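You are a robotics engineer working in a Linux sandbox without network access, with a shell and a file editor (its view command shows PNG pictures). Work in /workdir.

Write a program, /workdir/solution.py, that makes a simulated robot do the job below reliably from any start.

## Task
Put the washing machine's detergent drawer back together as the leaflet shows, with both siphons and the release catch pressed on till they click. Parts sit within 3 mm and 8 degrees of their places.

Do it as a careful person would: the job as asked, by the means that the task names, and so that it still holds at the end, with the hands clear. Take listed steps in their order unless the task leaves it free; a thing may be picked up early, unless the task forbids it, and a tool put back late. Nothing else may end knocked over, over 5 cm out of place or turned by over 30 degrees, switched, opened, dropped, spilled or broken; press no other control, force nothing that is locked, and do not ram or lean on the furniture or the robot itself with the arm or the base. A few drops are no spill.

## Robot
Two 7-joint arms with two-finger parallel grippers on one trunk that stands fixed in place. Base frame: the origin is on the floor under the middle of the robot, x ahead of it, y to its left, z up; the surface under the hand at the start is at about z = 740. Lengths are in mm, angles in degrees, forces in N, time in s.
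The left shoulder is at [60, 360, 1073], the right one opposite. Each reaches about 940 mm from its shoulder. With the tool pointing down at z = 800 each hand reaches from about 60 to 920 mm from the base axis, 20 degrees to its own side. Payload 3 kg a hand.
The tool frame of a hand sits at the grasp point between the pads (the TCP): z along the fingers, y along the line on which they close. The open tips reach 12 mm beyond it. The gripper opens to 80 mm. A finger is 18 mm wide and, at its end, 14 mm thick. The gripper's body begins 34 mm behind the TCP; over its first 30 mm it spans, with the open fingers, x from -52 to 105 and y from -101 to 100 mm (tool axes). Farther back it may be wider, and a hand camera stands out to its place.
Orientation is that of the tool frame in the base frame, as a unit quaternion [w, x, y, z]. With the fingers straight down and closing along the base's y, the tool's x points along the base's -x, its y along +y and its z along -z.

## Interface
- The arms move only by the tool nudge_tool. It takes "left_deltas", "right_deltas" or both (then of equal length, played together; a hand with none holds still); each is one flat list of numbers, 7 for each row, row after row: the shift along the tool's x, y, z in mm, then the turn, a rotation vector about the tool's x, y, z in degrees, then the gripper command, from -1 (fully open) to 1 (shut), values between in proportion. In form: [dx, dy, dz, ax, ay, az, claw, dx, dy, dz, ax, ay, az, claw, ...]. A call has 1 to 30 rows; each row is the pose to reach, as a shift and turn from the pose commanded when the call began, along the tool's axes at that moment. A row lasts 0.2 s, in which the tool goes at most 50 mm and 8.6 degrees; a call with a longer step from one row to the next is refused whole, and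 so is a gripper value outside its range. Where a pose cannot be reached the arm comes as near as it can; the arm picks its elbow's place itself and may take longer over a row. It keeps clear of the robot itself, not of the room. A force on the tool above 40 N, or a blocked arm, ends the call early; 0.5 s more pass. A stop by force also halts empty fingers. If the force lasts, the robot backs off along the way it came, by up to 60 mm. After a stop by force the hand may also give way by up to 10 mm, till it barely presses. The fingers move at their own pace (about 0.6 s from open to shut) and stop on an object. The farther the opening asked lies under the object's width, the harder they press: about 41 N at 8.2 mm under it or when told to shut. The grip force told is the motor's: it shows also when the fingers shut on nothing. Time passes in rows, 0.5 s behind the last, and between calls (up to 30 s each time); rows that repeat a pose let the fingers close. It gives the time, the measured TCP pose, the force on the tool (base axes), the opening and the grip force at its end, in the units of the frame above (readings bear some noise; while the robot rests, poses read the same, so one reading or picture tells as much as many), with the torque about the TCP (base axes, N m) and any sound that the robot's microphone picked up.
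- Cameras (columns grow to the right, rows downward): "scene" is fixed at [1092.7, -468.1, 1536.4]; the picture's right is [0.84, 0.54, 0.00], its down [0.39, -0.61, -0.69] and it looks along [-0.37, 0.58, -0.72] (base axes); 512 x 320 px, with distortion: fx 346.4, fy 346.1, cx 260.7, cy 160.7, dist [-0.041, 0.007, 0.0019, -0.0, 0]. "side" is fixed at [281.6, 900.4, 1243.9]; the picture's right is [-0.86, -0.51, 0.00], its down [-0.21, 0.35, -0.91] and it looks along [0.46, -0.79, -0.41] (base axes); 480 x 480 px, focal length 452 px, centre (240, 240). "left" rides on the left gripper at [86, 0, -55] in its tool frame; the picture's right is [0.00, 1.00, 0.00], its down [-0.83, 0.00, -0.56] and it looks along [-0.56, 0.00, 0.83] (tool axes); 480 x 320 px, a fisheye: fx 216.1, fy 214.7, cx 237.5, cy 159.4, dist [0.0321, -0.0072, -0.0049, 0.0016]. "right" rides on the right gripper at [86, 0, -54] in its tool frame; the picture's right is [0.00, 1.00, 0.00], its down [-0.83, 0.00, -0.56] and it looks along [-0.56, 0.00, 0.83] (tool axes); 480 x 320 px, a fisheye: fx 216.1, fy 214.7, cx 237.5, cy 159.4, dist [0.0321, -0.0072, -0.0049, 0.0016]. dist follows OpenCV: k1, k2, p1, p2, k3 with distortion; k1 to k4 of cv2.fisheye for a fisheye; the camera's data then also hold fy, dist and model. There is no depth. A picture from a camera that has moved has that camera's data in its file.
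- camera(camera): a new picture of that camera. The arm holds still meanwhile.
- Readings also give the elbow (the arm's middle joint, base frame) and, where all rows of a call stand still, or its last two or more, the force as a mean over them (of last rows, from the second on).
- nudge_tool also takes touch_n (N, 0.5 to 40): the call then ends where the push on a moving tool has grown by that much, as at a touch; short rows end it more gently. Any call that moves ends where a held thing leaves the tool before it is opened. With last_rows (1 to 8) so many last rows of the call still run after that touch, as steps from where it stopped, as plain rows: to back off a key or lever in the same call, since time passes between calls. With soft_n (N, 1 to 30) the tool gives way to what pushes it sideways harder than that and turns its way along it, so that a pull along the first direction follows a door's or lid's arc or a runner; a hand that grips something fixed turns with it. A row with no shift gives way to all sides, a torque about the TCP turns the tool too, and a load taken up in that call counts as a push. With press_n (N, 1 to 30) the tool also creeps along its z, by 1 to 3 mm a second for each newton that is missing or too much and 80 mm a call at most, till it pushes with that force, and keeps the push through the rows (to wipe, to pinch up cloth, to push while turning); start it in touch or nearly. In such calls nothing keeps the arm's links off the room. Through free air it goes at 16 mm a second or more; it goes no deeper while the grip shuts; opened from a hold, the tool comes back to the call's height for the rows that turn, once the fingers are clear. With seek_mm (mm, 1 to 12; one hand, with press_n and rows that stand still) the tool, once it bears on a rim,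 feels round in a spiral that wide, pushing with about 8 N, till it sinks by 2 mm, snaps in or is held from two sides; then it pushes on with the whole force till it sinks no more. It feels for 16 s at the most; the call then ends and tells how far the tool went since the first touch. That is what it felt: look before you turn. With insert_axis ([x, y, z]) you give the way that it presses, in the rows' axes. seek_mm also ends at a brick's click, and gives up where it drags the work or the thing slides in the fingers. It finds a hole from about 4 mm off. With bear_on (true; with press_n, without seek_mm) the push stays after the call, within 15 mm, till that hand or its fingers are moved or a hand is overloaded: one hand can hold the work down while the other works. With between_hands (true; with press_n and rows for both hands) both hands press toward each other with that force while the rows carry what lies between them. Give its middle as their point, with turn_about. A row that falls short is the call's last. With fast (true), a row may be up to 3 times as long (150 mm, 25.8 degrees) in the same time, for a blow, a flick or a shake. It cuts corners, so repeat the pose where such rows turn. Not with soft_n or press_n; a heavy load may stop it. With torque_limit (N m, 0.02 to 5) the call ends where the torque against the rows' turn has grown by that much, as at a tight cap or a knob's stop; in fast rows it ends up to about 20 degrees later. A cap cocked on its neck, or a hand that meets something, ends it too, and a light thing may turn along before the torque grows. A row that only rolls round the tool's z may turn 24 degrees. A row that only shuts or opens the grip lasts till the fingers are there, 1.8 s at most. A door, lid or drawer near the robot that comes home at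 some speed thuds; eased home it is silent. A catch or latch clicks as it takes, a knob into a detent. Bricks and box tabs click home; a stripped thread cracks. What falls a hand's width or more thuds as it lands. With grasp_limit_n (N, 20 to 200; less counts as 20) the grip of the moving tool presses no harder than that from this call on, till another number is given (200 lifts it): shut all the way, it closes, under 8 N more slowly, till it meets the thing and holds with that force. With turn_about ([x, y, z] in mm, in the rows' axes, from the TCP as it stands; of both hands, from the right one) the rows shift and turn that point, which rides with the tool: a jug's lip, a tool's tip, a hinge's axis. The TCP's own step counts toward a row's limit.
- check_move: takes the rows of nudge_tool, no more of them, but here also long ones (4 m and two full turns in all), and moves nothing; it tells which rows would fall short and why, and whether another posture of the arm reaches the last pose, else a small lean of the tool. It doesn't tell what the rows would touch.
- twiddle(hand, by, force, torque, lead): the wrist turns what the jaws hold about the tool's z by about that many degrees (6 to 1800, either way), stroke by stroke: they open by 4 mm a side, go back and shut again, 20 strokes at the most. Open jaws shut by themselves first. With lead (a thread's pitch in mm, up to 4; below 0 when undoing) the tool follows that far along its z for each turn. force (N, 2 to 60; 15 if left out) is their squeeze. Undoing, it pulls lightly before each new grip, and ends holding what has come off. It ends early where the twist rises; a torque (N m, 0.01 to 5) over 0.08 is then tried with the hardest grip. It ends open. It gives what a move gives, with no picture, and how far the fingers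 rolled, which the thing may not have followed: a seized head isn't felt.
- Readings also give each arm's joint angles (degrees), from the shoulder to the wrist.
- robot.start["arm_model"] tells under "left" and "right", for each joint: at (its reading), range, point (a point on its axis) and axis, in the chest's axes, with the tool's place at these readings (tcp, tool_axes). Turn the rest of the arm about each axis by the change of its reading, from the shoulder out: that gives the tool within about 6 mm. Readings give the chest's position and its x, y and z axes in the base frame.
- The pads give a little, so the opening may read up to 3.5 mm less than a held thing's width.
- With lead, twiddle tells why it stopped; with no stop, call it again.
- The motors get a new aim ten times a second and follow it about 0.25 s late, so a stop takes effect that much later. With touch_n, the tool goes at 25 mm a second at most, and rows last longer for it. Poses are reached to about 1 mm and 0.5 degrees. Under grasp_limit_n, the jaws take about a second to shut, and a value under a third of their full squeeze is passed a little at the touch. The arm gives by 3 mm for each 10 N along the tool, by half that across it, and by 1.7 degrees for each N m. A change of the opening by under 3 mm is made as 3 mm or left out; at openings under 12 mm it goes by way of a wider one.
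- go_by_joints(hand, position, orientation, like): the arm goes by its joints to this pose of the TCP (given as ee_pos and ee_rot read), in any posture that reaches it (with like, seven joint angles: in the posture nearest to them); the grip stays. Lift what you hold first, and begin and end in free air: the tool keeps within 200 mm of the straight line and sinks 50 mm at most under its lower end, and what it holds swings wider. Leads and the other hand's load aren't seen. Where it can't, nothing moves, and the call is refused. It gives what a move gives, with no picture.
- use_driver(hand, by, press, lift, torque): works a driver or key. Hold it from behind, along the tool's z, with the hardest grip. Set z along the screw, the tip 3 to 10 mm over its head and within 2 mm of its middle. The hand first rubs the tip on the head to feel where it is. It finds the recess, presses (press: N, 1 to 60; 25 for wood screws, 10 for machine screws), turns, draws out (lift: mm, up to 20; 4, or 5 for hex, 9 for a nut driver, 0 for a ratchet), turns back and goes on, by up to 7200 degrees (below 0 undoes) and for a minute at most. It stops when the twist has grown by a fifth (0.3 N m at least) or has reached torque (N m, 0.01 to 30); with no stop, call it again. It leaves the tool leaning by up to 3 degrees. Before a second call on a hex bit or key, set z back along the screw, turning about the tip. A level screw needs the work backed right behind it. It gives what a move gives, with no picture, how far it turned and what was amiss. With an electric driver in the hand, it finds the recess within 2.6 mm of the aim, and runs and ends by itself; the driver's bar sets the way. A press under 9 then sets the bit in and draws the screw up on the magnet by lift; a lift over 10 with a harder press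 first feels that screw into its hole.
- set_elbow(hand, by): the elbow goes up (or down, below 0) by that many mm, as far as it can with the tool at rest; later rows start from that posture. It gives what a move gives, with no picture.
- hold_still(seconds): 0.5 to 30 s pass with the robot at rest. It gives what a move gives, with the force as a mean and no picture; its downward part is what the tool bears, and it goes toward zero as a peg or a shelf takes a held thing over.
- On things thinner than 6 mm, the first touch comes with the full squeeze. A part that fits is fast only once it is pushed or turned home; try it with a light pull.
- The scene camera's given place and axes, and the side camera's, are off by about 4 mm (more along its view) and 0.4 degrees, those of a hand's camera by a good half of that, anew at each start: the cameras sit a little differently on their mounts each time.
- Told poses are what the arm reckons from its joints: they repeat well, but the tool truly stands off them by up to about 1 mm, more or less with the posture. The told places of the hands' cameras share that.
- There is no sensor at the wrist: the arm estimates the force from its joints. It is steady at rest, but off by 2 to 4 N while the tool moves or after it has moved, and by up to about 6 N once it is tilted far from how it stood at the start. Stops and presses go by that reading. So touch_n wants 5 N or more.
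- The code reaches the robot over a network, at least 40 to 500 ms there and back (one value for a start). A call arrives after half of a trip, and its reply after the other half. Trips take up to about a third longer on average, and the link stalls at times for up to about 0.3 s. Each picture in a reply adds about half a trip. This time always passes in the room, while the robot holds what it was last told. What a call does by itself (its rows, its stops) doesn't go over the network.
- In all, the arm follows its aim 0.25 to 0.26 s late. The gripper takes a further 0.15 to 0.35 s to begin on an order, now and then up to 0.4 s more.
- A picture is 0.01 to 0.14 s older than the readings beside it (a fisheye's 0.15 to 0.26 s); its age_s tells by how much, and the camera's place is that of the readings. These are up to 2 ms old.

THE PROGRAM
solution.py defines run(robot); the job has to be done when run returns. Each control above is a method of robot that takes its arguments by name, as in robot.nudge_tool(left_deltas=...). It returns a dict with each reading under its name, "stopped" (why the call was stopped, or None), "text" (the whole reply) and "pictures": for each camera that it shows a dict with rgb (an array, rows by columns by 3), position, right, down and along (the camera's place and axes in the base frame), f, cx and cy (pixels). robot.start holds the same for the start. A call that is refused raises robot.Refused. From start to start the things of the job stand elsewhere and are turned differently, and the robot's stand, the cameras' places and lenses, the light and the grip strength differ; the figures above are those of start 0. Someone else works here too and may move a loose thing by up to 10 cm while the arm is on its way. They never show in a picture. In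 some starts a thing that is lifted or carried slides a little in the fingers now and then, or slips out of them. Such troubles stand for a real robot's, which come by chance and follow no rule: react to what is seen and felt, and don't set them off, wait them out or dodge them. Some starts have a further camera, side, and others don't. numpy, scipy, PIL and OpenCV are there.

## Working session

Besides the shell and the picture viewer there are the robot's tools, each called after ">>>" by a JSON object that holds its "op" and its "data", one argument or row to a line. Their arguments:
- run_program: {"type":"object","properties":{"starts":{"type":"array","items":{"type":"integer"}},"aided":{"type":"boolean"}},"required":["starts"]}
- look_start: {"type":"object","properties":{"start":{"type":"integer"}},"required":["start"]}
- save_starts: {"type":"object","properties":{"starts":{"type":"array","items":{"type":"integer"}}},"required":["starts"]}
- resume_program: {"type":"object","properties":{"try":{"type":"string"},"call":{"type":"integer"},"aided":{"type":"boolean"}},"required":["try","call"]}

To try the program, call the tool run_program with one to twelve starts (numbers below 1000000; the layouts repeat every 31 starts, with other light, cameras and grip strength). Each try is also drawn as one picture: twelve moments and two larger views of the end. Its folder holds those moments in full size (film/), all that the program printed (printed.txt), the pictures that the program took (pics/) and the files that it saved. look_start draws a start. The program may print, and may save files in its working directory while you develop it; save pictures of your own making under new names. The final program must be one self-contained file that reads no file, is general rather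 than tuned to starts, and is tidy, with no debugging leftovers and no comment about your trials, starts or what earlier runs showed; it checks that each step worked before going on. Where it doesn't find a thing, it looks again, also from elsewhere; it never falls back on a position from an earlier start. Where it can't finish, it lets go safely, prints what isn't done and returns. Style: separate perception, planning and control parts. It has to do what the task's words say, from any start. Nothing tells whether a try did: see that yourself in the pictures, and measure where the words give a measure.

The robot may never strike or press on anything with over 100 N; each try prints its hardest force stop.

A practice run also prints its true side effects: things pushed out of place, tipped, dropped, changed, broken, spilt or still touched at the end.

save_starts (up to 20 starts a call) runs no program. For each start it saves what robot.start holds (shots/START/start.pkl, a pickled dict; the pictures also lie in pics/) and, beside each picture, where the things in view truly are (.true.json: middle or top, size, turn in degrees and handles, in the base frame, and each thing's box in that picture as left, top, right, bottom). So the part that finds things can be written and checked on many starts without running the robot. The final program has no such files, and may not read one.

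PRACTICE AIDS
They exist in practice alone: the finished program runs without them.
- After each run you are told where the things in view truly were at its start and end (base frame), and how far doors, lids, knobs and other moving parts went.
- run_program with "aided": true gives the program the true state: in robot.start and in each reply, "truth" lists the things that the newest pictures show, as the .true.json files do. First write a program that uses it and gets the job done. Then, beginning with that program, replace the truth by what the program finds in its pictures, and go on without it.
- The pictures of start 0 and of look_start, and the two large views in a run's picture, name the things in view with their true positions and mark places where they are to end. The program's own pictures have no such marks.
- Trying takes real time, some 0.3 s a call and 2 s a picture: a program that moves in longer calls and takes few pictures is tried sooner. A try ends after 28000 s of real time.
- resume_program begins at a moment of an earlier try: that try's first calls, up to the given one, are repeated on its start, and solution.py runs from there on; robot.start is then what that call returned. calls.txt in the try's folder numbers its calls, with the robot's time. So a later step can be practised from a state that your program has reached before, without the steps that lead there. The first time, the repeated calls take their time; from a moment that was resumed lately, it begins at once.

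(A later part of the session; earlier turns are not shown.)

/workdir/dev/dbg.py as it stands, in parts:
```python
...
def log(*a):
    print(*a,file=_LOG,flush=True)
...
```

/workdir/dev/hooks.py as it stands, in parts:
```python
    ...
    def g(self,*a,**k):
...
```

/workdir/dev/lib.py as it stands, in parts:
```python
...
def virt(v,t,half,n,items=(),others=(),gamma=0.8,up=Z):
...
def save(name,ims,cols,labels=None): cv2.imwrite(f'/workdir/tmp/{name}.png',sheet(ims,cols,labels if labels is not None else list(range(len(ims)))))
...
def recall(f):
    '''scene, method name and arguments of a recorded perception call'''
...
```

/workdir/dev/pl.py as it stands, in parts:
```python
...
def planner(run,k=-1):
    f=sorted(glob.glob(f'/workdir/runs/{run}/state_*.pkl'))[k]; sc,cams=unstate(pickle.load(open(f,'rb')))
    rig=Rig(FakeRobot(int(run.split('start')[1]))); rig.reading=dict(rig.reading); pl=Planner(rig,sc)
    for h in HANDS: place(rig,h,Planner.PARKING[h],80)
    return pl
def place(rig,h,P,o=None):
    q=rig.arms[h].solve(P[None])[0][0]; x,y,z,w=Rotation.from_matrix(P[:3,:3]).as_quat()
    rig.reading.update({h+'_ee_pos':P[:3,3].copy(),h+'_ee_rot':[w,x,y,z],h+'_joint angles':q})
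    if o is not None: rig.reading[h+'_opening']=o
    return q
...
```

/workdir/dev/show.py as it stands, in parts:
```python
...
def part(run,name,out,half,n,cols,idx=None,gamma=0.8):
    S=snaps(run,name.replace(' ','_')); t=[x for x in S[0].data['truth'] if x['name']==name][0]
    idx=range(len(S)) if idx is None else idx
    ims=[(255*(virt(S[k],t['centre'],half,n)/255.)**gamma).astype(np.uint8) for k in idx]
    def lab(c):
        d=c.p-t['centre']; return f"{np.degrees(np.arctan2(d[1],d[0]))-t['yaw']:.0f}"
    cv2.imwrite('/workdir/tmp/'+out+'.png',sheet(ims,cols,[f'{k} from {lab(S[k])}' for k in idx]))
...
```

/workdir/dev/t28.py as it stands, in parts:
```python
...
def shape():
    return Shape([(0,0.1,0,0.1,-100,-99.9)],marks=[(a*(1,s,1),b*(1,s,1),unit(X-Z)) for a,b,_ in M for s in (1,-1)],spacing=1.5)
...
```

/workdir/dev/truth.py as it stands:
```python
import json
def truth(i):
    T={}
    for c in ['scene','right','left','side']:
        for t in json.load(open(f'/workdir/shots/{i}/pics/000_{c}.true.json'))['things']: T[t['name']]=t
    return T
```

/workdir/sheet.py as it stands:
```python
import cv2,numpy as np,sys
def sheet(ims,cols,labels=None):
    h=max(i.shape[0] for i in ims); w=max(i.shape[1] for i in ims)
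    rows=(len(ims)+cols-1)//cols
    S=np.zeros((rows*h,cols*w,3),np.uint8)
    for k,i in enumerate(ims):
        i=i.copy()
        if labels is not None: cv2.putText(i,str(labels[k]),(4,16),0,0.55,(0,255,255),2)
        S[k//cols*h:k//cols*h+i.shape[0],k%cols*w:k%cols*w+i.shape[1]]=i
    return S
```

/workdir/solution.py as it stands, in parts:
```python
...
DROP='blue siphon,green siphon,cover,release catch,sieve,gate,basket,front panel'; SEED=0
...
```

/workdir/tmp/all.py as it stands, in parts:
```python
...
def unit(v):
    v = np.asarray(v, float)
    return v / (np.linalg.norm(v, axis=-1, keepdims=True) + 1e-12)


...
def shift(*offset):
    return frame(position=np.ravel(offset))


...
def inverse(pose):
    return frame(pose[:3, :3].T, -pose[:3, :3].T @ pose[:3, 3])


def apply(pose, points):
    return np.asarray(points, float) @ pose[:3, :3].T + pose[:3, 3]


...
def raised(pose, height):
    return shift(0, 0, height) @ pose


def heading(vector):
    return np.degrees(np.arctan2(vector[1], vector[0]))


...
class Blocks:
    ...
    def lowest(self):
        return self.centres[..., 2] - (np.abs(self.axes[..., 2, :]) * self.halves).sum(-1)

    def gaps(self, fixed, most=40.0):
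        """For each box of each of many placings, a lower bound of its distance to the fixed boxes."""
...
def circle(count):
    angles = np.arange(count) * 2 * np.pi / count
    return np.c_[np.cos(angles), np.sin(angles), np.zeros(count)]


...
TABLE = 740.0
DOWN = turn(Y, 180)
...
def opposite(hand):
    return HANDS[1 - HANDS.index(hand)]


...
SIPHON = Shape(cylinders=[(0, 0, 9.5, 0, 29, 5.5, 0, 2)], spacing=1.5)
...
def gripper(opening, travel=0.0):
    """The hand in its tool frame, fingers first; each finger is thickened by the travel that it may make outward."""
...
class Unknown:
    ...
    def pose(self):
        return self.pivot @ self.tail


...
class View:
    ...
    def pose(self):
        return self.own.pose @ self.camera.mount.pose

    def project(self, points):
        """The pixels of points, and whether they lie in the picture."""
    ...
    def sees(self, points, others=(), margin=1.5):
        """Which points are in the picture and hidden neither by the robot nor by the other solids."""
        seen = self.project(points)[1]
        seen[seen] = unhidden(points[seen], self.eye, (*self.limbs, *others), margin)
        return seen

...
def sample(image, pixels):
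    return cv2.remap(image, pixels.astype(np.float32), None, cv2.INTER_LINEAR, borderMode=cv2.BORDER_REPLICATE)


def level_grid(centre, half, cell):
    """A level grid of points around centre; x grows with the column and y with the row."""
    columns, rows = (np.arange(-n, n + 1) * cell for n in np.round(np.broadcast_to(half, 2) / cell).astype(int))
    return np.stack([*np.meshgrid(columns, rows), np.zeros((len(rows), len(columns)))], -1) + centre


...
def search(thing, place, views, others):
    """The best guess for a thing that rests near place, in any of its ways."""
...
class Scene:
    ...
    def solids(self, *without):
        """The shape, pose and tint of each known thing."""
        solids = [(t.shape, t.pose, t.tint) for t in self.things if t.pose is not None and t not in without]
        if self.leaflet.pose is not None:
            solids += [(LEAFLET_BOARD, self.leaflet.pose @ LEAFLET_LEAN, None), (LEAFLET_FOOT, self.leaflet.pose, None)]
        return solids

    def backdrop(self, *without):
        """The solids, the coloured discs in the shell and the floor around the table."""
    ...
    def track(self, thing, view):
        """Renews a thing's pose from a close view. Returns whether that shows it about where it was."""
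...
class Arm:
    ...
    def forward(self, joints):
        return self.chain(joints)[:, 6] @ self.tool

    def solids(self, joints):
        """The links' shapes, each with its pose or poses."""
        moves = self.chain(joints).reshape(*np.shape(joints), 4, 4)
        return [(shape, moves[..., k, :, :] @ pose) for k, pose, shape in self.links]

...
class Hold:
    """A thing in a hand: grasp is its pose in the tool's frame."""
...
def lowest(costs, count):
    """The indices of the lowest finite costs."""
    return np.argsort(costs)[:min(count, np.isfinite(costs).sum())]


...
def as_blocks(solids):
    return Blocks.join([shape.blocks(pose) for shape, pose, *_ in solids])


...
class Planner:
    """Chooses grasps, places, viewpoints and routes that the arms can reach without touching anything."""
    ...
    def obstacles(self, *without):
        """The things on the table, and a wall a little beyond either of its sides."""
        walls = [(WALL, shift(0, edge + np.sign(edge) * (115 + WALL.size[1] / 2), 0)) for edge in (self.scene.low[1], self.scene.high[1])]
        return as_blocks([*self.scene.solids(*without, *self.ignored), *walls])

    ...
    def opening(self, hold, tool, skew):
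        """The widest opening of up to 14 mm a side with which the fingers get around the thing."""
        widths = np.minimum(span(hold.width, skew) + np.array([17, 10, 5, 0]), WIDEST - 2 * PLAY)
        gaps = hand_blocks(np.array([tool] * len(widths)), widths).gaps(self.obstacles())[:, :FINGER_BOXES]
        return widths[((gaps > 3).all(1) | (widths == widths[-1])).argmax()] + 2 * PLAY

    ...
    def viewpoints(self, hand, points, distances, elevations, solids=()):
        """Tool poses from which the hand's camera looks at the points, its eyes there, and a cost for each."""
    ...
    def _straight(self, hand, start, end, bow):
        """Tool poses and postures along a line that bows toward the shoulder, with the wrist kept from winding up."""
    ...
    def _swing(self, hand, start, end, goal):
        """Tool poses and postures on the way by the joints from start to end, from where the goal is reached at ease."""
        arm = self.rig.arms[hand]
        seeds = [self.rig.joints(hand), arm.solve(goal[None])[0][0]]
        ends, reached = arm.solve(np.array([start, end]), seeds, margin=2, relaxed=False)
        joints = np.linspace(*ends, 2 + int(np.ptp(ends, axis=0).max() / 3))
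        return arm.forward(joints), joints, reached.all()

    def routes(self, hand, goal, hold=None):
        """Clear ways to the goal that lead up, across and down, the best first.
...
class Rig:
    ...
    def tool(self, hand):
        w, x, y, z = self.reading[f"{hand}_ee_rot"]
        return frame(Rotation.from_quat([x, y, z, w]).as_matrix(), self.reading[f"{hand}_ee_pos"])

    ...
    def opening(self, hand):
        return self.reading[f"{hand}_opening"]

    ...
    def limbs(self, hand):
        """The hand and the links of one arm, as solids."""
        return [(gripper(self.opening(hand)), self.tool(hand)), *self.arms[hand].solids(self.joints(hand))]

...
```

```bash
cd /workdir && cat > dev/rt.py <<'EOF'
exec(open('/workdir/dev/pl.py').read().split("if __name__")[0])
import re
def at(run,call):
    """planner with the scene of the last state before/at call and the arms as the log has them then"""
    fs=sorted(glob.glob(f'/workdir/runs/{run}/state_*.pkl')); k=max(i for i,x in enumerate(fs) if int(x[-8:-4])<=call)
    pl=planner(run,k); rig=pl.rig
    for l in open(f'/workdir/runs/{run}/log.txt'):
        m=re.match(r'\s+\[(\d+)\] t=\S+ \S+ (l|r) .* o (\S+) q (\[.*?\])',l)
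        if m and int(m[1])<=call:
            h='left' if m[2]=='l' else 'right'; q=np.array(eval(m[4]),float); P=rig.arms[h].forward(q)[0]
            place(rig,h,P,float(m[3])); rig.reading[h+'_joint angles']=q
    h=pl.scene.hold
    return pl,(h and Hold(h[0],pl.scene.by[h[1]],h[2],h[3]))
def explain(pl,hand,goal,hold=None):
    self=pl; arm, start, heavy = self.rig.arms[hand], self.rig.tool(hand), False
    things, other = self.obstacles(*(self.scene.load(hold.thing) if hold else [])), as_blocks(self.rig.limbs(opposite(hand)))
    hand_shape = gripper(max(self.rig.opening(hand), self.rig.asked[hand]))
    load=lambda path: as_blocks([(hand_shape, path), *([(hold.thing.shape, path @ hold.grasp)] if hold else [])])
    for bow, level in itertools.product((None,0,100), min(start[2, 3], goal[2, 3]) + self.LEVELS[::3]):
        first, last = (raised(pose, max(0, level - pose[2, 3])) for pose in (start, goal))
        path, joints, reached = self._swing(hand, first, last, goal) if bow is None else self._straight(hand, first, last, bow)
        moving, links = load(path), as_blocks(arm.solids(joints))
        whole = np.concatenate([np.linspace(start, first, 8), path, np.linspace(last, goal, 8)])
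        f=lambda g:f'{g[0]:.0f}/{g.min():.0f}/{g[-1]:.0f}'
        print(bow,round(level),reached,'low',round(moving.lowest().min()-TABLE),'things',f(moving.gaps(things).min(1)),'other',f(load(whole).gaps(other).min(1)),'links-things',f(links.gaps(things).min(1)),'links-other',f(links.gaps(other).min(1)))
EOF
cat > dev/t34.py <<'EOF'
exec(open('/workdir/dev/rt.py').read())
pl,hold=at('016_start74',137); print(pl.rig.tool('right')[:3,3],pl.rig.tool('left')[:3,3])
explain(pl,'right',raised(pl.scene.shell.pose@hold.thing.seat,42)@inverse(hold.grasp),hold)
pl,hold=at('016_start78',296); print(pl.rig.tool('right')[:3,3],pl.rig.tool('left')[:3,3])
explain(pl,'left',Planner.PARKING['left'])
pl,hold=at('016_start83',470); print(pl.rig.tool('right')[:3,3],pl.rig.tool('left')[:3,3])
explain(pl,'left',shift(500,300,1000)@DOWN)
EOF
python dev/t34.py
```

```text
[479.74 280.97 760.27] [ 402.64  427.57 1040.61]
None 760 True low -5 things 40/-4/13 other 40/40/40 links-things 40/40/40 links-other 40/38/40
None 810 True low 45 things 40/5/13 other 40/17/40 links-things 40/40/40 links-other 14/14/40
None 890 True low 125 things 40/40/40 other 40/13/40 links-things 40/40/40 links-other -2/-2/40
None 1010 True low 245 things 40/40/40 other 40/-15/40 links-things 40/40/40 links-other -10/-10/40
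0 760 True low -5 things 40/-8/13 other 40/40/40 links-things 40/40/40 links-other 40/39/40
0 810 True low 45 things 40/5/13 other 40/17/40 links-things 40/40/40 links-other 14/14/40
0 890 True low 125 things 40/40/40 other 40/13/40 links-things 40/40/40 links-other -2/-2/40
0 1010 True low 245 things 40/40/40 other 40/-15/40 links-things 40/40/40 links-other -10/-10/40
100 760 True low -5 things 40/-10/13 other 40/40/40 links-things 40/40/40 links-other 40/37/40
100 810 True low 45 things 40/5/13 other 40/17/40 links-things 40/40/40 links-other 14/14/40
100 890 True low 125 things 40/40/40 other 40/13/40 links-things 40/40/40 links-other -2/-2/40
100 1010 True low 245 things 40/40/40 other 40/-17/40 links-things 40/40/40 links-other -10/-10/40
[661.19  40.13 891.47] [529.23 108.95 838.9 ]
None 839 True low 87 things 33/33/40 other 18/18/40 links-things 40/40/40 links-other 2/2/40
None 889 True low 137 things 40/40/40 other 18/4/40 links-things 40/40/40 links-other 2/2/40
None 969 True low 217 things 40/40/40 other 18/-10/40 links-things 40/40/40 links-other 1/1/40
None 1089 True low 337 things 40/40/40 other 18/-13/40 links-things 40/40/40 links-other 40/40/40
0 839 True low 87 things 33/33/40 other 18/18/40 links-things 40/40/40 links-other 2/2/40
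0 889 True low 137 things 40/40/40 other 18/4/40 links-things 40/40/40 links-other 2/2/40
0 969 True low 217 things 40/40/40 other 18/-10/40 links-things 40/40/40 links-other 1/1/40
0 1089 True low 337 things 40/40/40 other 18/-13/40 links-things 40/40/40 links-other 40/40/40
100 839 True low 87 things 33/33/40 other 18/18/40 links-things 40/40/40 links-other 2/2/40
100 889 True low 137 things 40/40/40 other 18/4/40 links-things 40/40/40 links-other 2/2/40
100 969 True low 217 things 40/40/40 other 18/-10/40 links-things 40/40/40 links-other 1/1/40
100 1089 True low 337 things 40/40/40 other 18/-13/40 links-things 40/40/40 links-other 40/40/40
[553.74 -40.91 849.66] [ 401.23  432.83 1040.4 ]
None 1000 True low 248 things 40/40/40 other 40/28/28 links-things 40/40/40 links-other 40/40/40
None 1050 True low 298 things 40/40/40 other 40/28/28 links-things 40/40/40 links-other 40/40/40
None 1130 True low 378 things 40/40/40 other 40/28/28 links-things 40/40/40 links-other 40/40/40
None 1250 True low 498 things 40/40/40 other 40/28/28 links-things 40/40/40 links-other 40/40/40
0 1000 True low 248 things 40/40/40 other 40/28/28 links-things 40/40/40 links-other 40/40/40
0 1050 True low 298 things 40/40/40 other 40/28/28 links-things 40/40/40 links-other 40/40/40
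0 1130 True low 378 things 40/40/40 other 40/28/28 links-things 40/40/40 links-other 40/40/40
0 1250 True low 498 things 40/40/40 other 40/28/28 links-things 40/40/40 links-other 40/40/40
100 1000 True low 248 things 40/40/40 other 40/28/28 links-things 40/40/40 links-other 40/40/40
100 1050 True low 298 things 40/40/40 other 40/28/28 links-things 40/40/40 links-other 40/40/40
100 1130 True low 378 things 40/40/40 other 40/28/28 links-things 40/40/40 links-other 40/40/40
100 1250 True low 498 things 40/40/40 other 40/28/28 links-things 40/40/40 links-other 40/40/40
```

```bash
cd /workdir && sed -n 580,622p runs/016_start74/log.txt | cut -c1-330; grep -n "^mounts" runs/016_start74/log.txt | cut -c1-400
```

```text
== insert ([429.6 47.7 767.2 y8.5 t0.2])
  [378] t=708.3 nudge r n=6  [430.1, 47.8, 825.2] F [0.0, -0.8, 0.8] o 25.0 q [46, 24, 2, 127, -3, 29, 41] stops so far: 1, the hardest at 41 N
  [379] t=709.5 nudge l n=1  [399.7, 430.5, 1040.0] F [2.8, -1.0, -1.8] o 79.9 q [-11, -34, -1, 156, 0, 58, -11] stops so far: 1, the hardest at 41 N
  [380] t=712.8 go_by l n=0 {'like': [21.0, -8.0, -1.0, 156.0, 52.0, 34.0, -115.0]} [432.3, 193.7, 916.5] F [1.9, 0.4, 0.3] o 79.9 q [21, -8, -2, 156, 52, 34, -115] stops so far: 1, the hardest at 41 N
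  [381] t=713.5 nudge l n=1  [432.2, 193.7, 916.4] F [2.1, 0.5, 0.4] o 79.9 q [21, -8, -2, 156, 52, 34, -115] stops so far: 1, the hardest at 41 N
== line_up ([94.0 -0.0 28.0 y180.0 t0.0] 18)
  [382] snap 79 right
  [383] snap 80 left
-- gauge (Hold(right release catch w26) (v79 v80)) -> True ((0.59 0.59) ((0.58 171 [ 0.2  0.1 -0.6  0.  -0.1  0.1] [0.4 0.2 0.3 0.5 0.5 0.4]) (0.64 965 [ 0.4  0.3 -0.1 -0.2 -0.1 -0. ] [0.1 0.2 0.2 0.1 0.1 0.1]) [-0.6  0.9  1.6 -0.   0.   0. ])) [429.0 47.5 797.3 y8.6 t0.5] err [ 1.88 -0.5  -1.72] tilt 0 0.4s
  [384] t=716.0 nudge r n=6  [430.9, 47.9, 813.6] F [0.5, -1.1, 1.1] o 25.0 q [46, 26, 2, 126, -2, 28, 41] stops so far: 1, the hardest at 41 N
== line_up ([94.0 -0.0 28.0 y180.0 t0.0] 14.50)
  [385] snap 81 right
  [386] snap 82 left
-- gauge (Hold(right release catch w26) (v81 v82)) -> True ((0.51 0.52) ((0.51 146 [ 0.4 -0.  -0.1  0.  -0.1  0. ] [0.4 0.2 0.4 0.5 0.6 0.4]) (0.65 920 [ 0.   0.1 -0.1 -0.1 -0.1  0. ] [0.1 0.1 0.2 0.1 0.1 0.1]) [-0.5  0.9  1.3  0.   0.  -0. ])) [429.8 47.6 786.1 y8.2 t0.4] err [ 1.8  -0.34 -0.93] tilt 1 0.4s
  [387] t=718.3 nudge r n=5  [431.2, 48.8, 809.7] F [1.4, 0.6, 0.5] o 25.0 q [45, 26, 2, 126, -2, 28, 41] stops so far: 1, the hardest at 41 N
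  [388] t=719.3 nudge r n=2  [431.1, 47.7, 809.9] F [0.8, 0.8, 0.2] o 25.0 q [45, 26, 2, 126, -2, 28, 41] stops so far: 1, the hardest at 41 N
  [389] t=720.2 nudge r n=2  [431.0, 47.7, 809.8] F [1.2, 0.7, 0.4] o 25.0 q [45, 26, 2, 126, -2, 28, 41] stops so far: 1, the hardest at 41 N
  [390] t=721.2 nudge r n=2  [431.2, 48.8, 809.5] F [0.6, 0.3, -0.1] o 25.0 q [45, 26, 2, 126, -2, 28, 41] stops so far: 1, the hardest at 41 N
  [391] t=722.2 nudge r n=2  [431.3, 48.8, 809.5] F [0.9, 0.3, -0.1] o 25.0 q [45, 26, 2, 126, -2, 28, 41] stops so far: 1, the hardest at 41 N
  [392] t=723.2 nudge r n=2  [431.1, 47.6, 809.7] F [0.6, 0.6, 0.3] o 25.0 q [45, 26, 2, 126, -2, 28, 41] stops so far: 1, the hardest at 41 N
  [393] t=724.2 nudge r n=2  [431.1, 48.9, 809.8] F [0.8, 0.2, 0.3] o 25.0 q [45, 26, 2, 126, -2, 28, 41] stops so far: 1, the hardest at 41 N
  [394] t=726.0 nudge r n=6  [431.3, 48.9, 802.5] F [0.2, 0.2, 2.1] o 25.0 q [45, 27, 2, 126, -2, 27, 41] stops so far: 1, the hardest at 41 N
== push_home ([94.0 -0.0 28.0 y180.0 t0.0])
  [395] t=727.2 nudge r n=3  [431.4, 49.1, 795.9] F [0.2, -0.7, 5.7] o 25.0 q [46, 28, 2, 126, -3, 26, 41] stops so far: 1, the hardest at 41 N
  [396] t=728.2 nudge r n=2  [431.8, 48.9, 795.7] F [-1.0, -0.6, 10.8] o 25.0 q [45, 28, 2, 126, -2, 26, 41] stops so far: 1, the hardest at 41 N
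  [397] t=729.2 nudge r n=2  [431.8, 49.1, 795.5] F [-1.3, -2.9, 17.0] o 25.0 q [45, 28, 2, 126, -2, 26, 41] stops so far: 1, the hardest at 41 N
  [398] t=730.2 nudge r n=2  [431.8, 48.8, 794.5] F [-2.4, -3.6, 19.5] o 25.0 q [45, 28, 2, 126, -2, 26, 41] heard: snap stops so far: 1, the hardest at 41 N
  [399] t=731.2 nudge r n=2  [431.4, 48.5, 794.6] F [-0.2, -1.2, 4.3] o 25.0 q [45, 28, 2, 126, -3, 26, 41] stops so far: 1, the hardest at 41 N
-- push_home ([94.0 -0.0 28.0 y180.0 t0.0]) -> True (-0.69)  0.0s
  [400] t=732.8 nudge r n=3  [431.7, 48.6, 793.6] F [0.4, 0.0, 1.9] o 34.9 q [45, 29, 3, 126, -2, 26, 40] stops so far: 1, the hardest at 41 N
  [401] t=734.4 nudge r n=5  [430.9, 48.1, 839.2] F [0.7, -0.4, -0.5] o 34.9 q [44, 22, 3, 127, -2, 31, 40] stops so far: 1, the hardest at 41 N
  [402] snap 83 right
  [403] snap 84 left
-- misfit (release catch (v83 v84)) -> (0.89 0.56) ((0.58 0.43 0.27 0.23 0.11) ((0.58 249 [ 0.1  0.1 -1.  -0.5 -0.3 -0. ] [0.2 0.1 0.3 0.7 0.6 0.5]) (0.68 1042 [-0.5  0.1 -0.2 -0.1 -0.2 -0.1] [0.1 0.1 0.2 0.1 0.1 0.1]))) [429.8 48.2 766.6 y8.4 t0.8] err [ 0.7  -0.7  -1.37] tilt 0 0.2s
== advance (sieve)
== pick (sieve)
-- choose_grasp (sieve) -> (Hold(right sieve w12) [755.2 -163.5 745.1 y-60.0 t0.0] [0.0 0.0 0.0 y0.0 t0.0])   0.7s
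  [404] t=736.4 nudge l n=1  [432.2, 193.8, 916.4] F [1.7, 0.1, 0.4] o 79.9 q [21, -8, -2, 156, 52, 34, -115] stops so far: 1, the hardest at 41 N
  [405] t=739.7 go_by l n=0 {'like': [-11.0, -34.0, -1.0, 156.0, -0.0, 58.0, -11.0]} [400.1, 430.2, 1040.5] F [2.7, -1.2, -0.3] o 79.9 q [-11, -34, -1, 156, -1, 58, -11] stops so far: 1, the hardest at 41 N
  [406] t=740.5 nudge l n=1  [400.2, 429.9, 1040.4] F [2.7, -1.2, -0.3] o 79.9 q [-11, -34, -1, 156, -1, 58, -11] stops so far: 1, the hardest at 41 N
  [407] t=741.9 nudge r n=4  [430.9, 48.1, 863.9] F [-1.2, -2.0, 0.9] o 40.0 q [44, 19, 3, 127, -1, 34, 40] stops so far: 1, the hardest at 41 N
  [408] t=744.1 go_by r n=0 {'like': [15.0, 44.0, 1.0, 83.0, -0.0, 52.0, -14.0]} [755.5, -163.6, 863.8] F [0.2, 0.9, -0.2] o 40.0 q [14, 45, 2, 83, -2, 53, -13] stops so far: 1, the hardest at 41 N
  [409] t=744.9 nudge r n=1  [755.4, -163.0, 843.7] F [-0.1, 0.1, 1.1] o 40.0 q [15, 46, 2, 83, -2, 51, -13] stops so far: 1, the hardest at 41 N
55:mounts [array([1.68, 0.25, 1.81]), array([-0.23, -0.66,  0.37])] [array([-0.02, -0.04,  0.02, -0.04,  0.22,  0.07]), array([-0.  ,  0.04,  0.02, -0.04, -0.02,  0.06])] room [ 360. -560.] [1110.  760.] [947.1 98.0 742.5 y14.3 t0.0] shell err [-0.85 -1.46  1.52] tilt 0
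```

```bash
cd /workdir && cat > dev/t35.py <<'EOF'
exec(open('/workdir/dev/rt.py').read())
pl,hold=at('016_start83',470); rig=pl.rig; part=hold.thing; part.pose=rig.tool('right')@hold.grasp
points = apply(part.pose, part.shape.edges[:: len(part.shape.edges) // 40, :3])
own = unit((rig.tool('right') @ rig.cameras['right'].told)[:3, 3] - part.middle)
tools,eyes,costs=pl.viewpoints('left',points-15*Z,(190, 230, 280, 340), (28, 40, 52), pl.scene.solids(part))
costs=costs+5 * (unit((eyes - part.middle)[:, :2]) @ unit(own[:2])) ** 2
print(np.isfinite(costs).sum())
for k in lowest(costs,30): print(round(costs[k],1),tools[k][:3,3],eyes[k],next(pl.routes('left',tools[k]),None) is not None)
k=costs.argmin(); explain(pl,'left',tools[k])
EOF
python dev/t35.py
```

```text
0
None 884 False low 129 things 40/40/40 other 40/-50/40 links-things 40/40/40 links-other 40/-211/-211
None 934 False low 178 things 40/40/40 other 40/-43/40 links-things 40/40/40 links-other 40/-183/-183
None 1014 False low 258 things 40/40/40 other 40/-25/40 links-things 40/40/40 links-other 40/-139/-139
None 1134 False low 327 things 40/40/40 other 40/-29/40 links-things 40/40/40 links-other 40/-135/-135
0 884 False low 129 things 40/36/40 other 40/-116/40 links-things 40/40/40 links-other 40/-211/-211
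0 934 False low 179 things 40/40/40 other 40/-116/40 links-things 40/40/40 links-other 40/-183/-183
0 1014 False low 259 things 40/40/40 other 40/-96/40 links-things 40/40/40 links-other 40/-138/-138
0 1134 False low 379 things 40/40/40 other 40/-46/40 links-things 40/40/40 links-other 40/-135/-135
100 884 False low 129 things 40/33/40 other 40/-140/40 links-things 40/40/40 links-other 40/-211/-211
100 934 False low 179 things 40/40/40 other 40/-139/40 links-things 40/40/40 links-other 40/-183/-183
100 1014 False low 259 things 40/40/40 other 40/-134/40 links-things 40/40/40 links-other 40/-138/-138
100 1134 False low 379 things 40/40/40 other 40/-78/40 links-things 40/40/40 links-other 40/-135/-135
```

```bash
cd /workdir && ls runs | tr '\n' ' '; echo; cat > dev/slips.py <<'EOF'
import glob,re,sys
for f in sorted(glob.glob('/workdir/runs/*/log.txt')):
    if len(sys.argv)>1 and not any(f.split('/')[-2].startswith(a) for a in sys.argv[1:]): continue
    L=open(f).read().split('\n')
    for i,l in enumerate(L):
        if 'slipped out' in l and not any('## DROP' in x for x in L[i-5:i]):
            calls=[(j,x) for j,x in enumerate(L[:i]) if re.match(r'\s+\[\d+\] t=',x)]
            g=lambda x:(float(re.search(r't=(\S+)',x)[1]),re.search(r'(\[[-\d., ]+\]) F',x)[1],x.split()[2])
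            j0=max(j for j,x in enumerate(L[:i]) if x.startswith('== pick'))
            j1=next(j for j in range(j0,i) if L[j].startswith(('-- choose_way','== insert','== put_down')))
            a=[x for j,x in calls if j<j1][-1]; after=[x for j,x in calls if j>j1]
            nxt=next((x for x in L[i:] if x.startswith('-- locate') or x.startswith('-- track')),'')
            print(f.split('/')[-2],l[11:-27],'| grip',g(a)[1],'| calls',len(after),'dt %.1f'%(g(after[-1])[0]-g(a)[0]),g(after[-1])[1:],re.search(r'n=\d+',after[-1])[0],(re.search(r'in row \d+',after[-1]) or [''])[0])
EOF
python dev/slips.py
```

```text
003_start1 004_start0 005_start7 006_start5 007_start10 007_start30 008_start30 009_start19 009_start27 010_start19 011_start31 011_start32 011_start33 011_start34 011_start35 011_start36 011_start37 011_start38 011_start39 011_start40 011_start41 012_start34 012_start36 012_start51 013_start34 013_start36 013_start51 014_start62 014_start63 014_start64 014_start65 014_start66 014_start67 014_start68 014_start69 014_start70 014_start71 014_start72 014_start73 015_start66 016_start74 016_start75 016_start76 016_start77 016_start78 016_start79 016_start80 016_start81 016_start82 016_start83 016_start84 016_start85 
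014_start64 the blue siphon | grip [913.4, 339.3, 756.2] | calls 1 dt 4.0 ('[913.7, 339.7, 849.1]', 'nudge') n=6 in row 6
014_start68 the shell | grip [732.5, 31.7, 775.8] | calls 1 dt 3.9 ('[626.6, 68.1, 826.7]', 'nudge') n=28 in row 15
014_start68 the blue siphon | grip [447.8, -168.0, 757.5] | calls 2 dt 6.4 ('[447.3, -162.7, 854.9]', 'go_by') n=0 
014_start69 the green siphon | grip [899.1, -415.9, 755.6] | calls 1 dt 4.3 ('[898.9, -414.8, 855.7]', 'nudge') n=6 in row 6
014_start73 the sieve | grip [777.1, -299.7, 799.3] | calls 2 dt 3.7 ('[763.8, -247.9, 899.7]', 'go_by') n=0 
016_start74 the cover | grip [665.9, 359.2, 762.7] | calls 1 dt 1.6 ('[665.8, 358.9, 857.5]', 'nudge') n=10 in row 6
016_start76 the basket | grip [647.4, -404.0, 789.4] | calls 1 dt 1.6 ('[647.5, -404.4, 881.7]', 'nudge') n=7 in row 5
016_start76 the front panel | grip [750.9, 492.3, 798.0] | calls 1 dt 1.4 ('[751.0, 491.8, 874.0]', 'nudge') n=28 in row 5
016_start77 the green siphon | grip [708.0, 132.2, 756.1] | calls 1 dt 7.0 ('[669.9, 143.0, 866.2]', 'nudge') n=21 in row 21
016_start77 the basket | grip [817.8, -398.4, 788.7] | calls 1 dt 2.8 ('[815.9, -372.5, 888.9]', 'nudge') n=10 in row 10
016_start77 the front panel | grip [603.5, 439.1, 774.2] | calls 1 dt 2.7 ('[603.1, 439.4, 866.7]', 'nudge') n=6 in row 6
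016_start78 the front panel | grip [617.0, 524.0, 798.5] | calls 1 dt 1.6 ('[617.0, 523.8, 874.6]', 'nudge') n=22 in row 5
016_start78 the front panel | grip [616.7, 526.4, 798.4] | calls 2 dt 3.8 ('[696.2, 296.0, 898.4]', 'go_by') n=0 
016_start80 the blue siphon | grip [539.8, 400.0, 766.7] | calls 2 dt 3.9 ('[541.7, 222.9, 868.9]', 'go_by') n=0 
016_start80 the blue siphon | grip [440.5, 238.8, 769.0] | calls 2 dt 4.2 ('[467.8, 35.6, 869.3]', 'go_by') n=0 
016_start80 the gate | grip [488.1, -199.5, 758.7] | calls 2 dt 8.1 ('[519.0, -30.4, 918.1]', 'go_by') n=0 
016_start82 the green siphon | grip [619.3, -452.1, 756.2] | calls 1 dt 4.9 ('[621.4, -444.4, 852.8]', 'nudge') n=12 in row 12
016_start82 the release catch | grip [849.9, -298.9, 768.1] | calls 2 dt 2.6 ('[849.6, -299.3, 851.6]', 'nudge') n=1 
016_start82 the gate | grip [469.0, 200.2, 757.6] | calls 1 dt 2.9 ('[468.8, 199.9, 864.2]', 'nudge') n=7 in row 5
016_start85 the gate | grip [499.8, 46.0, 816.3] | calls 13 dt 46.4 ('[505.5, 54.4, 811.5]', 'nudge') n=9 in row 9
```

```bash
cd /workdir && grep -n "lies otherwise" runs/016_start81/log.txt | head -3; W=210 ./lg 016_start81 | grep -n "green" | head -24; echo;  W=210 ./lg 016_start77 | grep -n "panel" | sed -n 1,40p | tail -22; tail -1 runs/016_start77/log.txt
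```

```text
257:!! SETBACK the green siphon lies otherwise than it seemed
288:!! SETBACK the green siphon lies otherwise than it seemed
319:!! SETBACK the green siphon lies otherwise than it seemed
8:-- locate (green siphon (v0 v1 v2 v3 v4 v5 v6 v7 v8 v9)) -> True (<494 c0.91 e0.71>) [628.7 -65.2 750.0 y-34.8 t90.0] err [-0.18 0.83 1.01] tilt 90
18: green siphon err [-0.47 0.46 1.2 ] tilt 90
69:== advance (green siphon)
70:== inspect (green siphon)
71:-- track (green siphon v32) -> True (<519 c0.84 e0.64> <518 c0.84 e0.65> (bore -1 0.84 158.56 0.05)) [629.1 -64.8 750.2 y-34.1 t90.0] err [0.21 1.25 1.24] tilt 90
72:-- track (green siphon v33) -> True (<701 c0.97 e0.72> <702 c0.97 e0.72> (bore 1 0.70 160.98 0.35)) [629.1 -64.9 750.1 y-33.9 t90.0] err [0.24 1.1 1.08] tilt 90
73:== pick (green siphon)
74:-- choose_grasp (green siphon) -> (Hold(right green siphon w19) [629.1 -64.9 750.1 y-33.9 t90.0] [0.0 0.0 0.0 y0.0 t0.0])
75:-- track (green siphon v34) -> False (<-651 c0.00 e0.01> <-511 c0.00 e0.02>) [629.1 -64.9 750.1 y-33.9 t90.0] err [-15.76 78.1 1.08] tilt 90
76:!! SETBACK the green siphon is not where it was
77:== advance (green siphon)
78:== find (green siphon)
80:-- locate (green siphon (v35 v36) 160) -> True (<490 c0.89 e0.60>) [660.0 -135.8 749.5 y-102.4 t90.0] err [0.77 1.05 0.49] tilt 90
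81:== inspect (green siphon)
82:-- track (green siphon v37) -> True (<305 c0.78 e0.63> <305 c0.78 e0.63> (bore -1 0.84 198.59 0.25)) [654.4 -164.0 749.6 y78.3 t90.0] err [1.49 1.18 0.64] tilt 90
83:== pick (green siphon)
84:-- choose_grasp (green siphon) -> (Hold(left green siphon w19) [654.4 -164.0 749.6 y-101.7 t90.0] [0.0 0.0 0.0 y0.0 t0.0])
85:-- track (green siphon v38) -> True (<836 c0.92 e0.58> <843 c0.92 e0.59> (bore -1 0.86 117.71 0.57)) [659.1 -136.0 749.3 y-102.5 t90.0] err [0.09 0.78 0.28] tilt 90
86:!! SETBACK the green siphon lies otherwise than it seemed
87:== advance (green siphon)
88:== inspect (green siphon)
89:-- track (green siphon v39) -> True (<270 c0.74 e0.64> <271 c0.74 e0.64> (bore -1 0.85 198.87 0.22)) [654.4 -164.5 749.3 y77.9 t90.0] err [1.34 0.67 0.29] tilt 90
90:-- track (green siphon v40) -> True (<651 c0.94 e0.70> <651 c0.93 e0.70>) [653.9 -164.4 749.0 y77.6 t90.0] err [ 1.03 0.76 -0.03] tilt 90
91:-- track (green siphon v41) -> True (<611 c0.86 e0.56> <621 c0.88 e0.57> (bore 1 0.62 162.58 0.15)) [654.6 -162.0 749.4 y78.0 t90.0] err [1.65 3.19 0.45] tilt 90

349:!! SETBACK the front panel slipped out of the fingers
350:== advance (front panel)
351:== find (front panel)
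352:-- locate (front panel (v196 v197) 160) -> True (<8000 c0.86 e0.48>) [623.8 279.2 756.7 y-12.3 t90.1] err [-0.06 -0.15 0.16] tilt 90
353:== pick (front panel)
354:-- choose_grasp (front panel) -> (Hold(left front panel w13) [623.8 279.2 756.7 y-12.3 t90.1] [0.0 0.0 0.0 y0.0 t0.0])
355:-- track (front panel v198) -> True (<6472 c0.49 e0.36> <7652 c0.62 e0.19>) [622.7 280.1 756.5 y69.2 t90.0] err [-1.08 0.92 -0.02] tilt 90
356:-- track (front panel v199) -> True (<-69 c-0.10 e0.29> <-63 c-0.09 e0.31>) [623.0 279.7 756.6 y81.2 t89.9] err [-0.69 0.57 0.09] tilt 90
357:-- choose_way (Hold(left front panel w13)) -> Way(10.8 [580.7 398.7 740.0 y-60.0 t0.0] False None)
359:-- gauge (Hold(left front panel w13) (v200)) -> True ((0.48 0.55) ((0.56 220 [ 0.1 -0. 1.2 0. 2.3 0.1] [0.3 0.3 0.5 0.2 0.3 0.2]))) [579.6 400.1 760.8 y-60.1 t2.3] err [-0.37 -0.64 1.79] tilt 0
360:-- track (front panel v201) -> False (<464 c0.07 e0.03> <4277 c0.32 e0.06>) [580.7 398.7 740.0 y-60.0 t0.0] err [ 19. -35. 18.] tilt 90
361:!! SETBACK the front panel is not where it was
362:== advance (front panel)
363:== find (front panel)
364:-- locate (front panel (v202 v203) 160) -> True (<7109 c0.67 e0.42> <3754 c0.20 e0.06>) [576.9 406.5 757.4 y-3.2 t89.9] err [-0.4 0.2 0.9] tilt 90
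365:== pick (front panel)
366:-- choose_grasp (front panel) -> (Hold(left front panel w13) [576.9 406.5 757.4 y-3.2 t89.9] [0.0 0.0 0.0 y0.0 t0.0])
367:-- track (front panel v204) -> True (<9739 c0.85 e0.44> <9755 c0.85 e0.44>) [577.2 406.1 757.7 y-154.0 t90.0] err [-0.24 -0.26 1.23] tilt 90
368:-- track (front panel v205) -> True (<31 c0.43 e0.40> <28 c0.44 e0.42>) [579.5 403.2 758.0 y-179.4 t90.1] err [ 2.19 -3.09 1.44] tilt 90
369:-- choose_way (Hold(left front panel w13)) -> Way(10.6 [580.7 398.7 740.0 y-60.0 t0.0] False None)
371:-- gauge (Hold(left front panel w13) (v206)) -> True ((0.26 0.41) ((0.51 177 [ 0.4 0.2 -0.6 -0.3 -2.2 -0.2] [0.4 0.2 0.6 0.3 0.4 0.2]))) [581.3 398.7 760.8 y-60.1 t2.3] err [-0.33 -0.97 -1.27] tilt 0
372:-- track (front panel v207) -> False (<860 c0.10 e0.02> <4545 c0.35 e0.08>) [580.7 398.7 740.0 y-60.0 t0.0] err [ 19. -35. 18.] tilt 90
cpu 328.740760227 wall 2455.0095603466034
```

```bash
cd /workdir && cat > dev/t36.py <<'EOF'
exec(open('/workdir/dev/lib.py').read())
ims=[]
for n in (37,38,39,41,33,32):
    sc,name,(th,v)=recall(calls('016_start81','track',n)[0])
    c=np.array(v.truth['green siphon']['centre']); ims.append(virt(v,c,30,300))
save('a',ims,3,[37,38,39,41,33,32])
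EOF
python dev/t36.py && grep -h -o "(bore [^)]*)" runs/01[456]*/log.txt | awk '{s=$5+0; b=int(s*20); h[b]++} END{for(k=-4;k<16;k++) print k/20, h[k]}' | tr '\n' ';'
```

```text
-0.2 ;-0.15 ;-0.1 2;-0.05 39;0 231;0.05 23;0.1 10;0.15 5;0.2 10;0.25 9;0.3 4;0.35 16;0.4 12;0.45 22;0.5 13;0.55 15;0.6 9;0.65 1;0.7 ;0.75 ;
```

View /workdir/tmp/a.png

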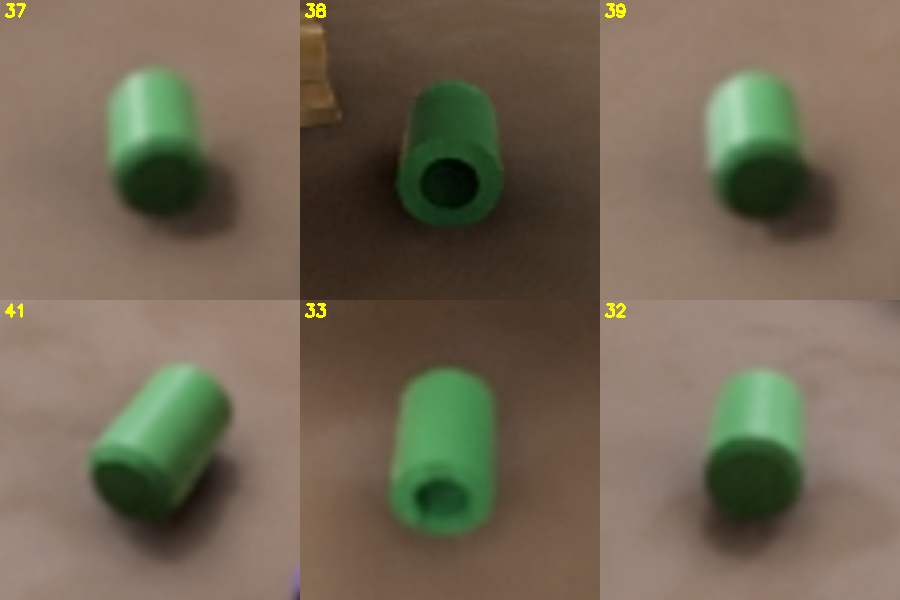

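```bash
cd /workdir && cat > dev/t37.py <<'EOF'
exec(open('/workdir/dev/lib.py').read())
D=[]
for run in sorted(os.listdir('/workdir/runs')):
    if run[:3] not in('014','015','016'): continue
    for f in calls(run,'track'):
        c=pickle.load(open(f,'rb'))
        if 'siphon' not in c['args'][0][1]: continue
        sc,name,(th,v)=recall(f); T=v.truth.get(th.name)
        if not T or not sc.track(th,v) or np.linalg.norm(th.middle-T['centre'])>5: continue
        pose=th.pose; side = 1 if apply(inverse(pose), v.eye)[2] < 0 else -1
        end = (0, 0, SIPHON.size[2] * (side < 0)); off=v.eye-apply(pose,end); facing=-side*unit(off)@pose[:3,2]
        if facing<0.5 or v.sees(apply(pose, end + 7 * circle(16)), sc.backdrop(th)).mean() < 0.9: continue
        centres = level_grid(end, 1.5, 0.75).reshape(-1, 1, 3); R=np.arange(1,11.1,0.5)
        prof=np.array([sample(v.lab, v.project(apply(pose, centres + r * circle(16)))[0])[..., 0] for r in R])
        D.append(dict(run=run,n=v.n,prof=prof,facing=facing,dist=np.linalg.norm(off),T=T,out=-side*pose[:3,2],im=virt(v,apply(pose,end),16,64)))
pickle.dump(D,open('/workdir/tmp/bores.pkl','wb')); print(len(D)); print(D[0]['T'])
for d in D[:14]:
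    p=d['prof']; print(d['T']['yaw'],d['T']['tilt'],round(heading(d['out'])),round(d['out'][2],1),np.percentile((p[12]-p[6])/(p[12]+5),30,axis=1).max().round(2))
EOF
python dev/t37.py
```

```text
419
{'name': 'blue siphon', 'centre': [873.0, 58.0, 749.0], 'size': [19.0, 19.0, 29.0], 'yaw': -135.0, 'tilt': 90, 'foot_top_z': [740.0, 759.0]}
-135.0 90 -134 -0.0 0.48
-155.0 88 -61 0.0 0.03
-155.0 88 -60 0.0 -0.01
-9.0 0 -75 1.0 -0.02
-9.0 0 81 1.0 -0.01
-9.0 0 113 1.0 0.02
-114.0 0 49 1.0 0.01
-114.0 0 111 1.0 -0.01
-114.0 0 170 1.0 -0.04
70.0 90 -110 0.0 0.05
70.0 90 -110 0.0 0.19
70.0 90 -109 0.0 -0.01
70.0 90 -110 0.0 -0.02
64.0 88 -31 0.0 0.02
```

```bash
cd /workdir && cat > dev/t38.py <<'EOF'
exec(open('/workdir/dev/lib.py').read())
D=pickle.load(open('/workdir/tmp/bores.pkl','rb')); R=np.arange(1,11.1,0.5); i=lambda r:int(round((r-1)*2))
for d in D:
    p=d['prof']; f=lambda a,b:(p[i(b)]-p[i(a)])/(p[i(b)]+5)
    d['old']=np.percentile(f(4,7),30,axis=1).max()
    d['new']=np.percentile(f(4,6.5)-np.maximum(0,f(6.5,8)),30,axis=1).max()
A=[d for d in sorted(D,key=lambda d:d['old']) if 0.075<d['old']<0.36]; print(len(A))
save('a',[cv2.resize(d['im'],(96,96)) for d in A],10,[f"{100*d['old']:.0f} {100*d['new']:.0f}" for d in A])
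print(np.sort([d['new'] for d in D if d['old']<=0.075])[-5:],np.sort([d['new'] for d in D if d['old']>=0.36])[:8])
EOF
python dev/t38.py
```

```text
43
[0.02 0.02 0.02 0.02 0.03] [0.07 0.11 0.11 0.16 0.18 0.18 0.19 0.2 ]
```

View /workdir/tmp/a.png

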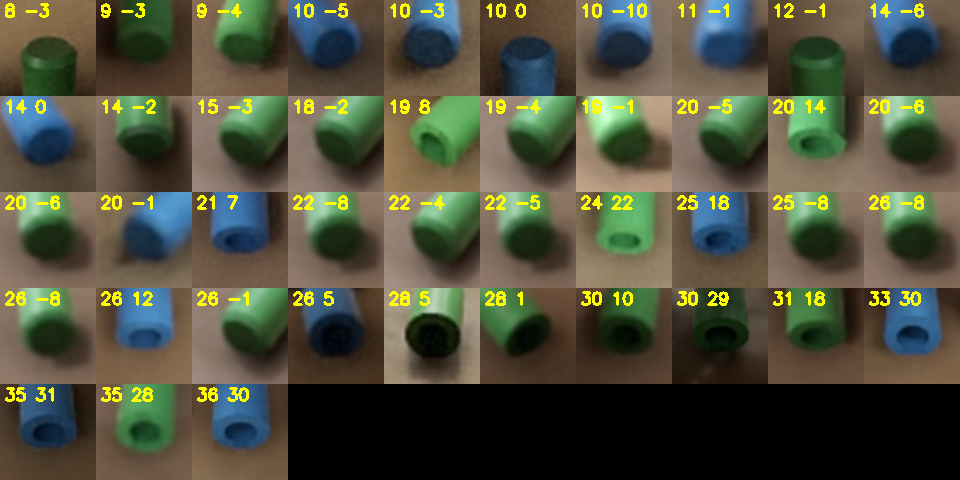

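```bash
cd /workdir && cat >> dev/t38.py <<'EOF'
for d in D: d['y']=d['old']>=0.36
for k,d in enumerate(A): d['y']=k in (14,18,22,26,27,31) or k>=33
for a,b,c,w,pc in [(4,6.5,8,1,30),(4,6.5,8,.6,30),(4,6.5,8,.4,30),(4,6.5,7.5,.8,30),(3.5,6,7.5,.6,30),(4,6.5,8,.6,45),(4.5,6.5,8,.6,30),(3.5,6.5,8,.6,30),(4,6.5,8,.6,20),(4,7,8.5,.6,30)]:
    v=[]
    for d in D:
        p=d['prof']; f=lambda a,b:(p[i(b)]-p[i(a)])/(p[i(b)]+5); v.append(np.percentile(f(a,b)-w*np.maximum(0,f(b,c)),pc,axis=1).max())
    v=np.array(v); y=np.array([d['y'] for d in D]); print((a,b,c,w,pc),np.sort(v[~y])[-4:],np.median(v[~y]).round(2),np.sort(v[y])[:5])
EOF
python dev/t38.py | tail -10
```

```text
(4, 6.5, 8, 1, 30) [0.02 0.02 0.02 0.03] -0.02 [0.01 0.05 0.05 0.07 0.07]
(4, 6.5, 8, 0.6, 30) [0.03 0.04 0.04 0.07] -0.02 [0.08 0.11 0.11 0.11 0.12]
(4, 6.5, 8, 0.4, 30) [0.07 0.07 0.09 0.09] -0.01 [0.11 0.13 0.13 0.15 0.15]
(4, 6.5, 7.5, 0.8, 30) [0.04 0.04 0.04 0.06] -0.02 [0.1  0.12 0.12 0.13 0.15]
(3.5, 6, 7.5, 0.6, 30) [0.02 0.02 0.03 0.04] -0.02 [0.08 0.09 0.1  0.1  0.12]
(4, 6.5, 8, 0.6, 45) [0.14 0.14 0.18 0.23] 0.01 [0.12 0.17 0.2  0.21 0.21]
(4.5, 6.5, 8, 0.6, 30) [0.03 0.03 0.04 0.07] -0.01 [0.06 0.08 0.08 0.09 0.1 ]
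(3.5, 6.5, 8, 0.6, 30) [0.04 0.04 0.04 0.06] -0.02 [0.1  0.11 0.12 0.13 0.14]
(4, 6.5, 8, 0.6, 20) [0.01 0.02 0.02 0.04] -0.03 [0.04 0.04 0.05 0.06 0.06]
(4, 7, 8.5, 0.6, 30) [0.1  0.11 0.11 0.15] -0.02 [0.03 0.13 0.14 0.15 0.15]
```

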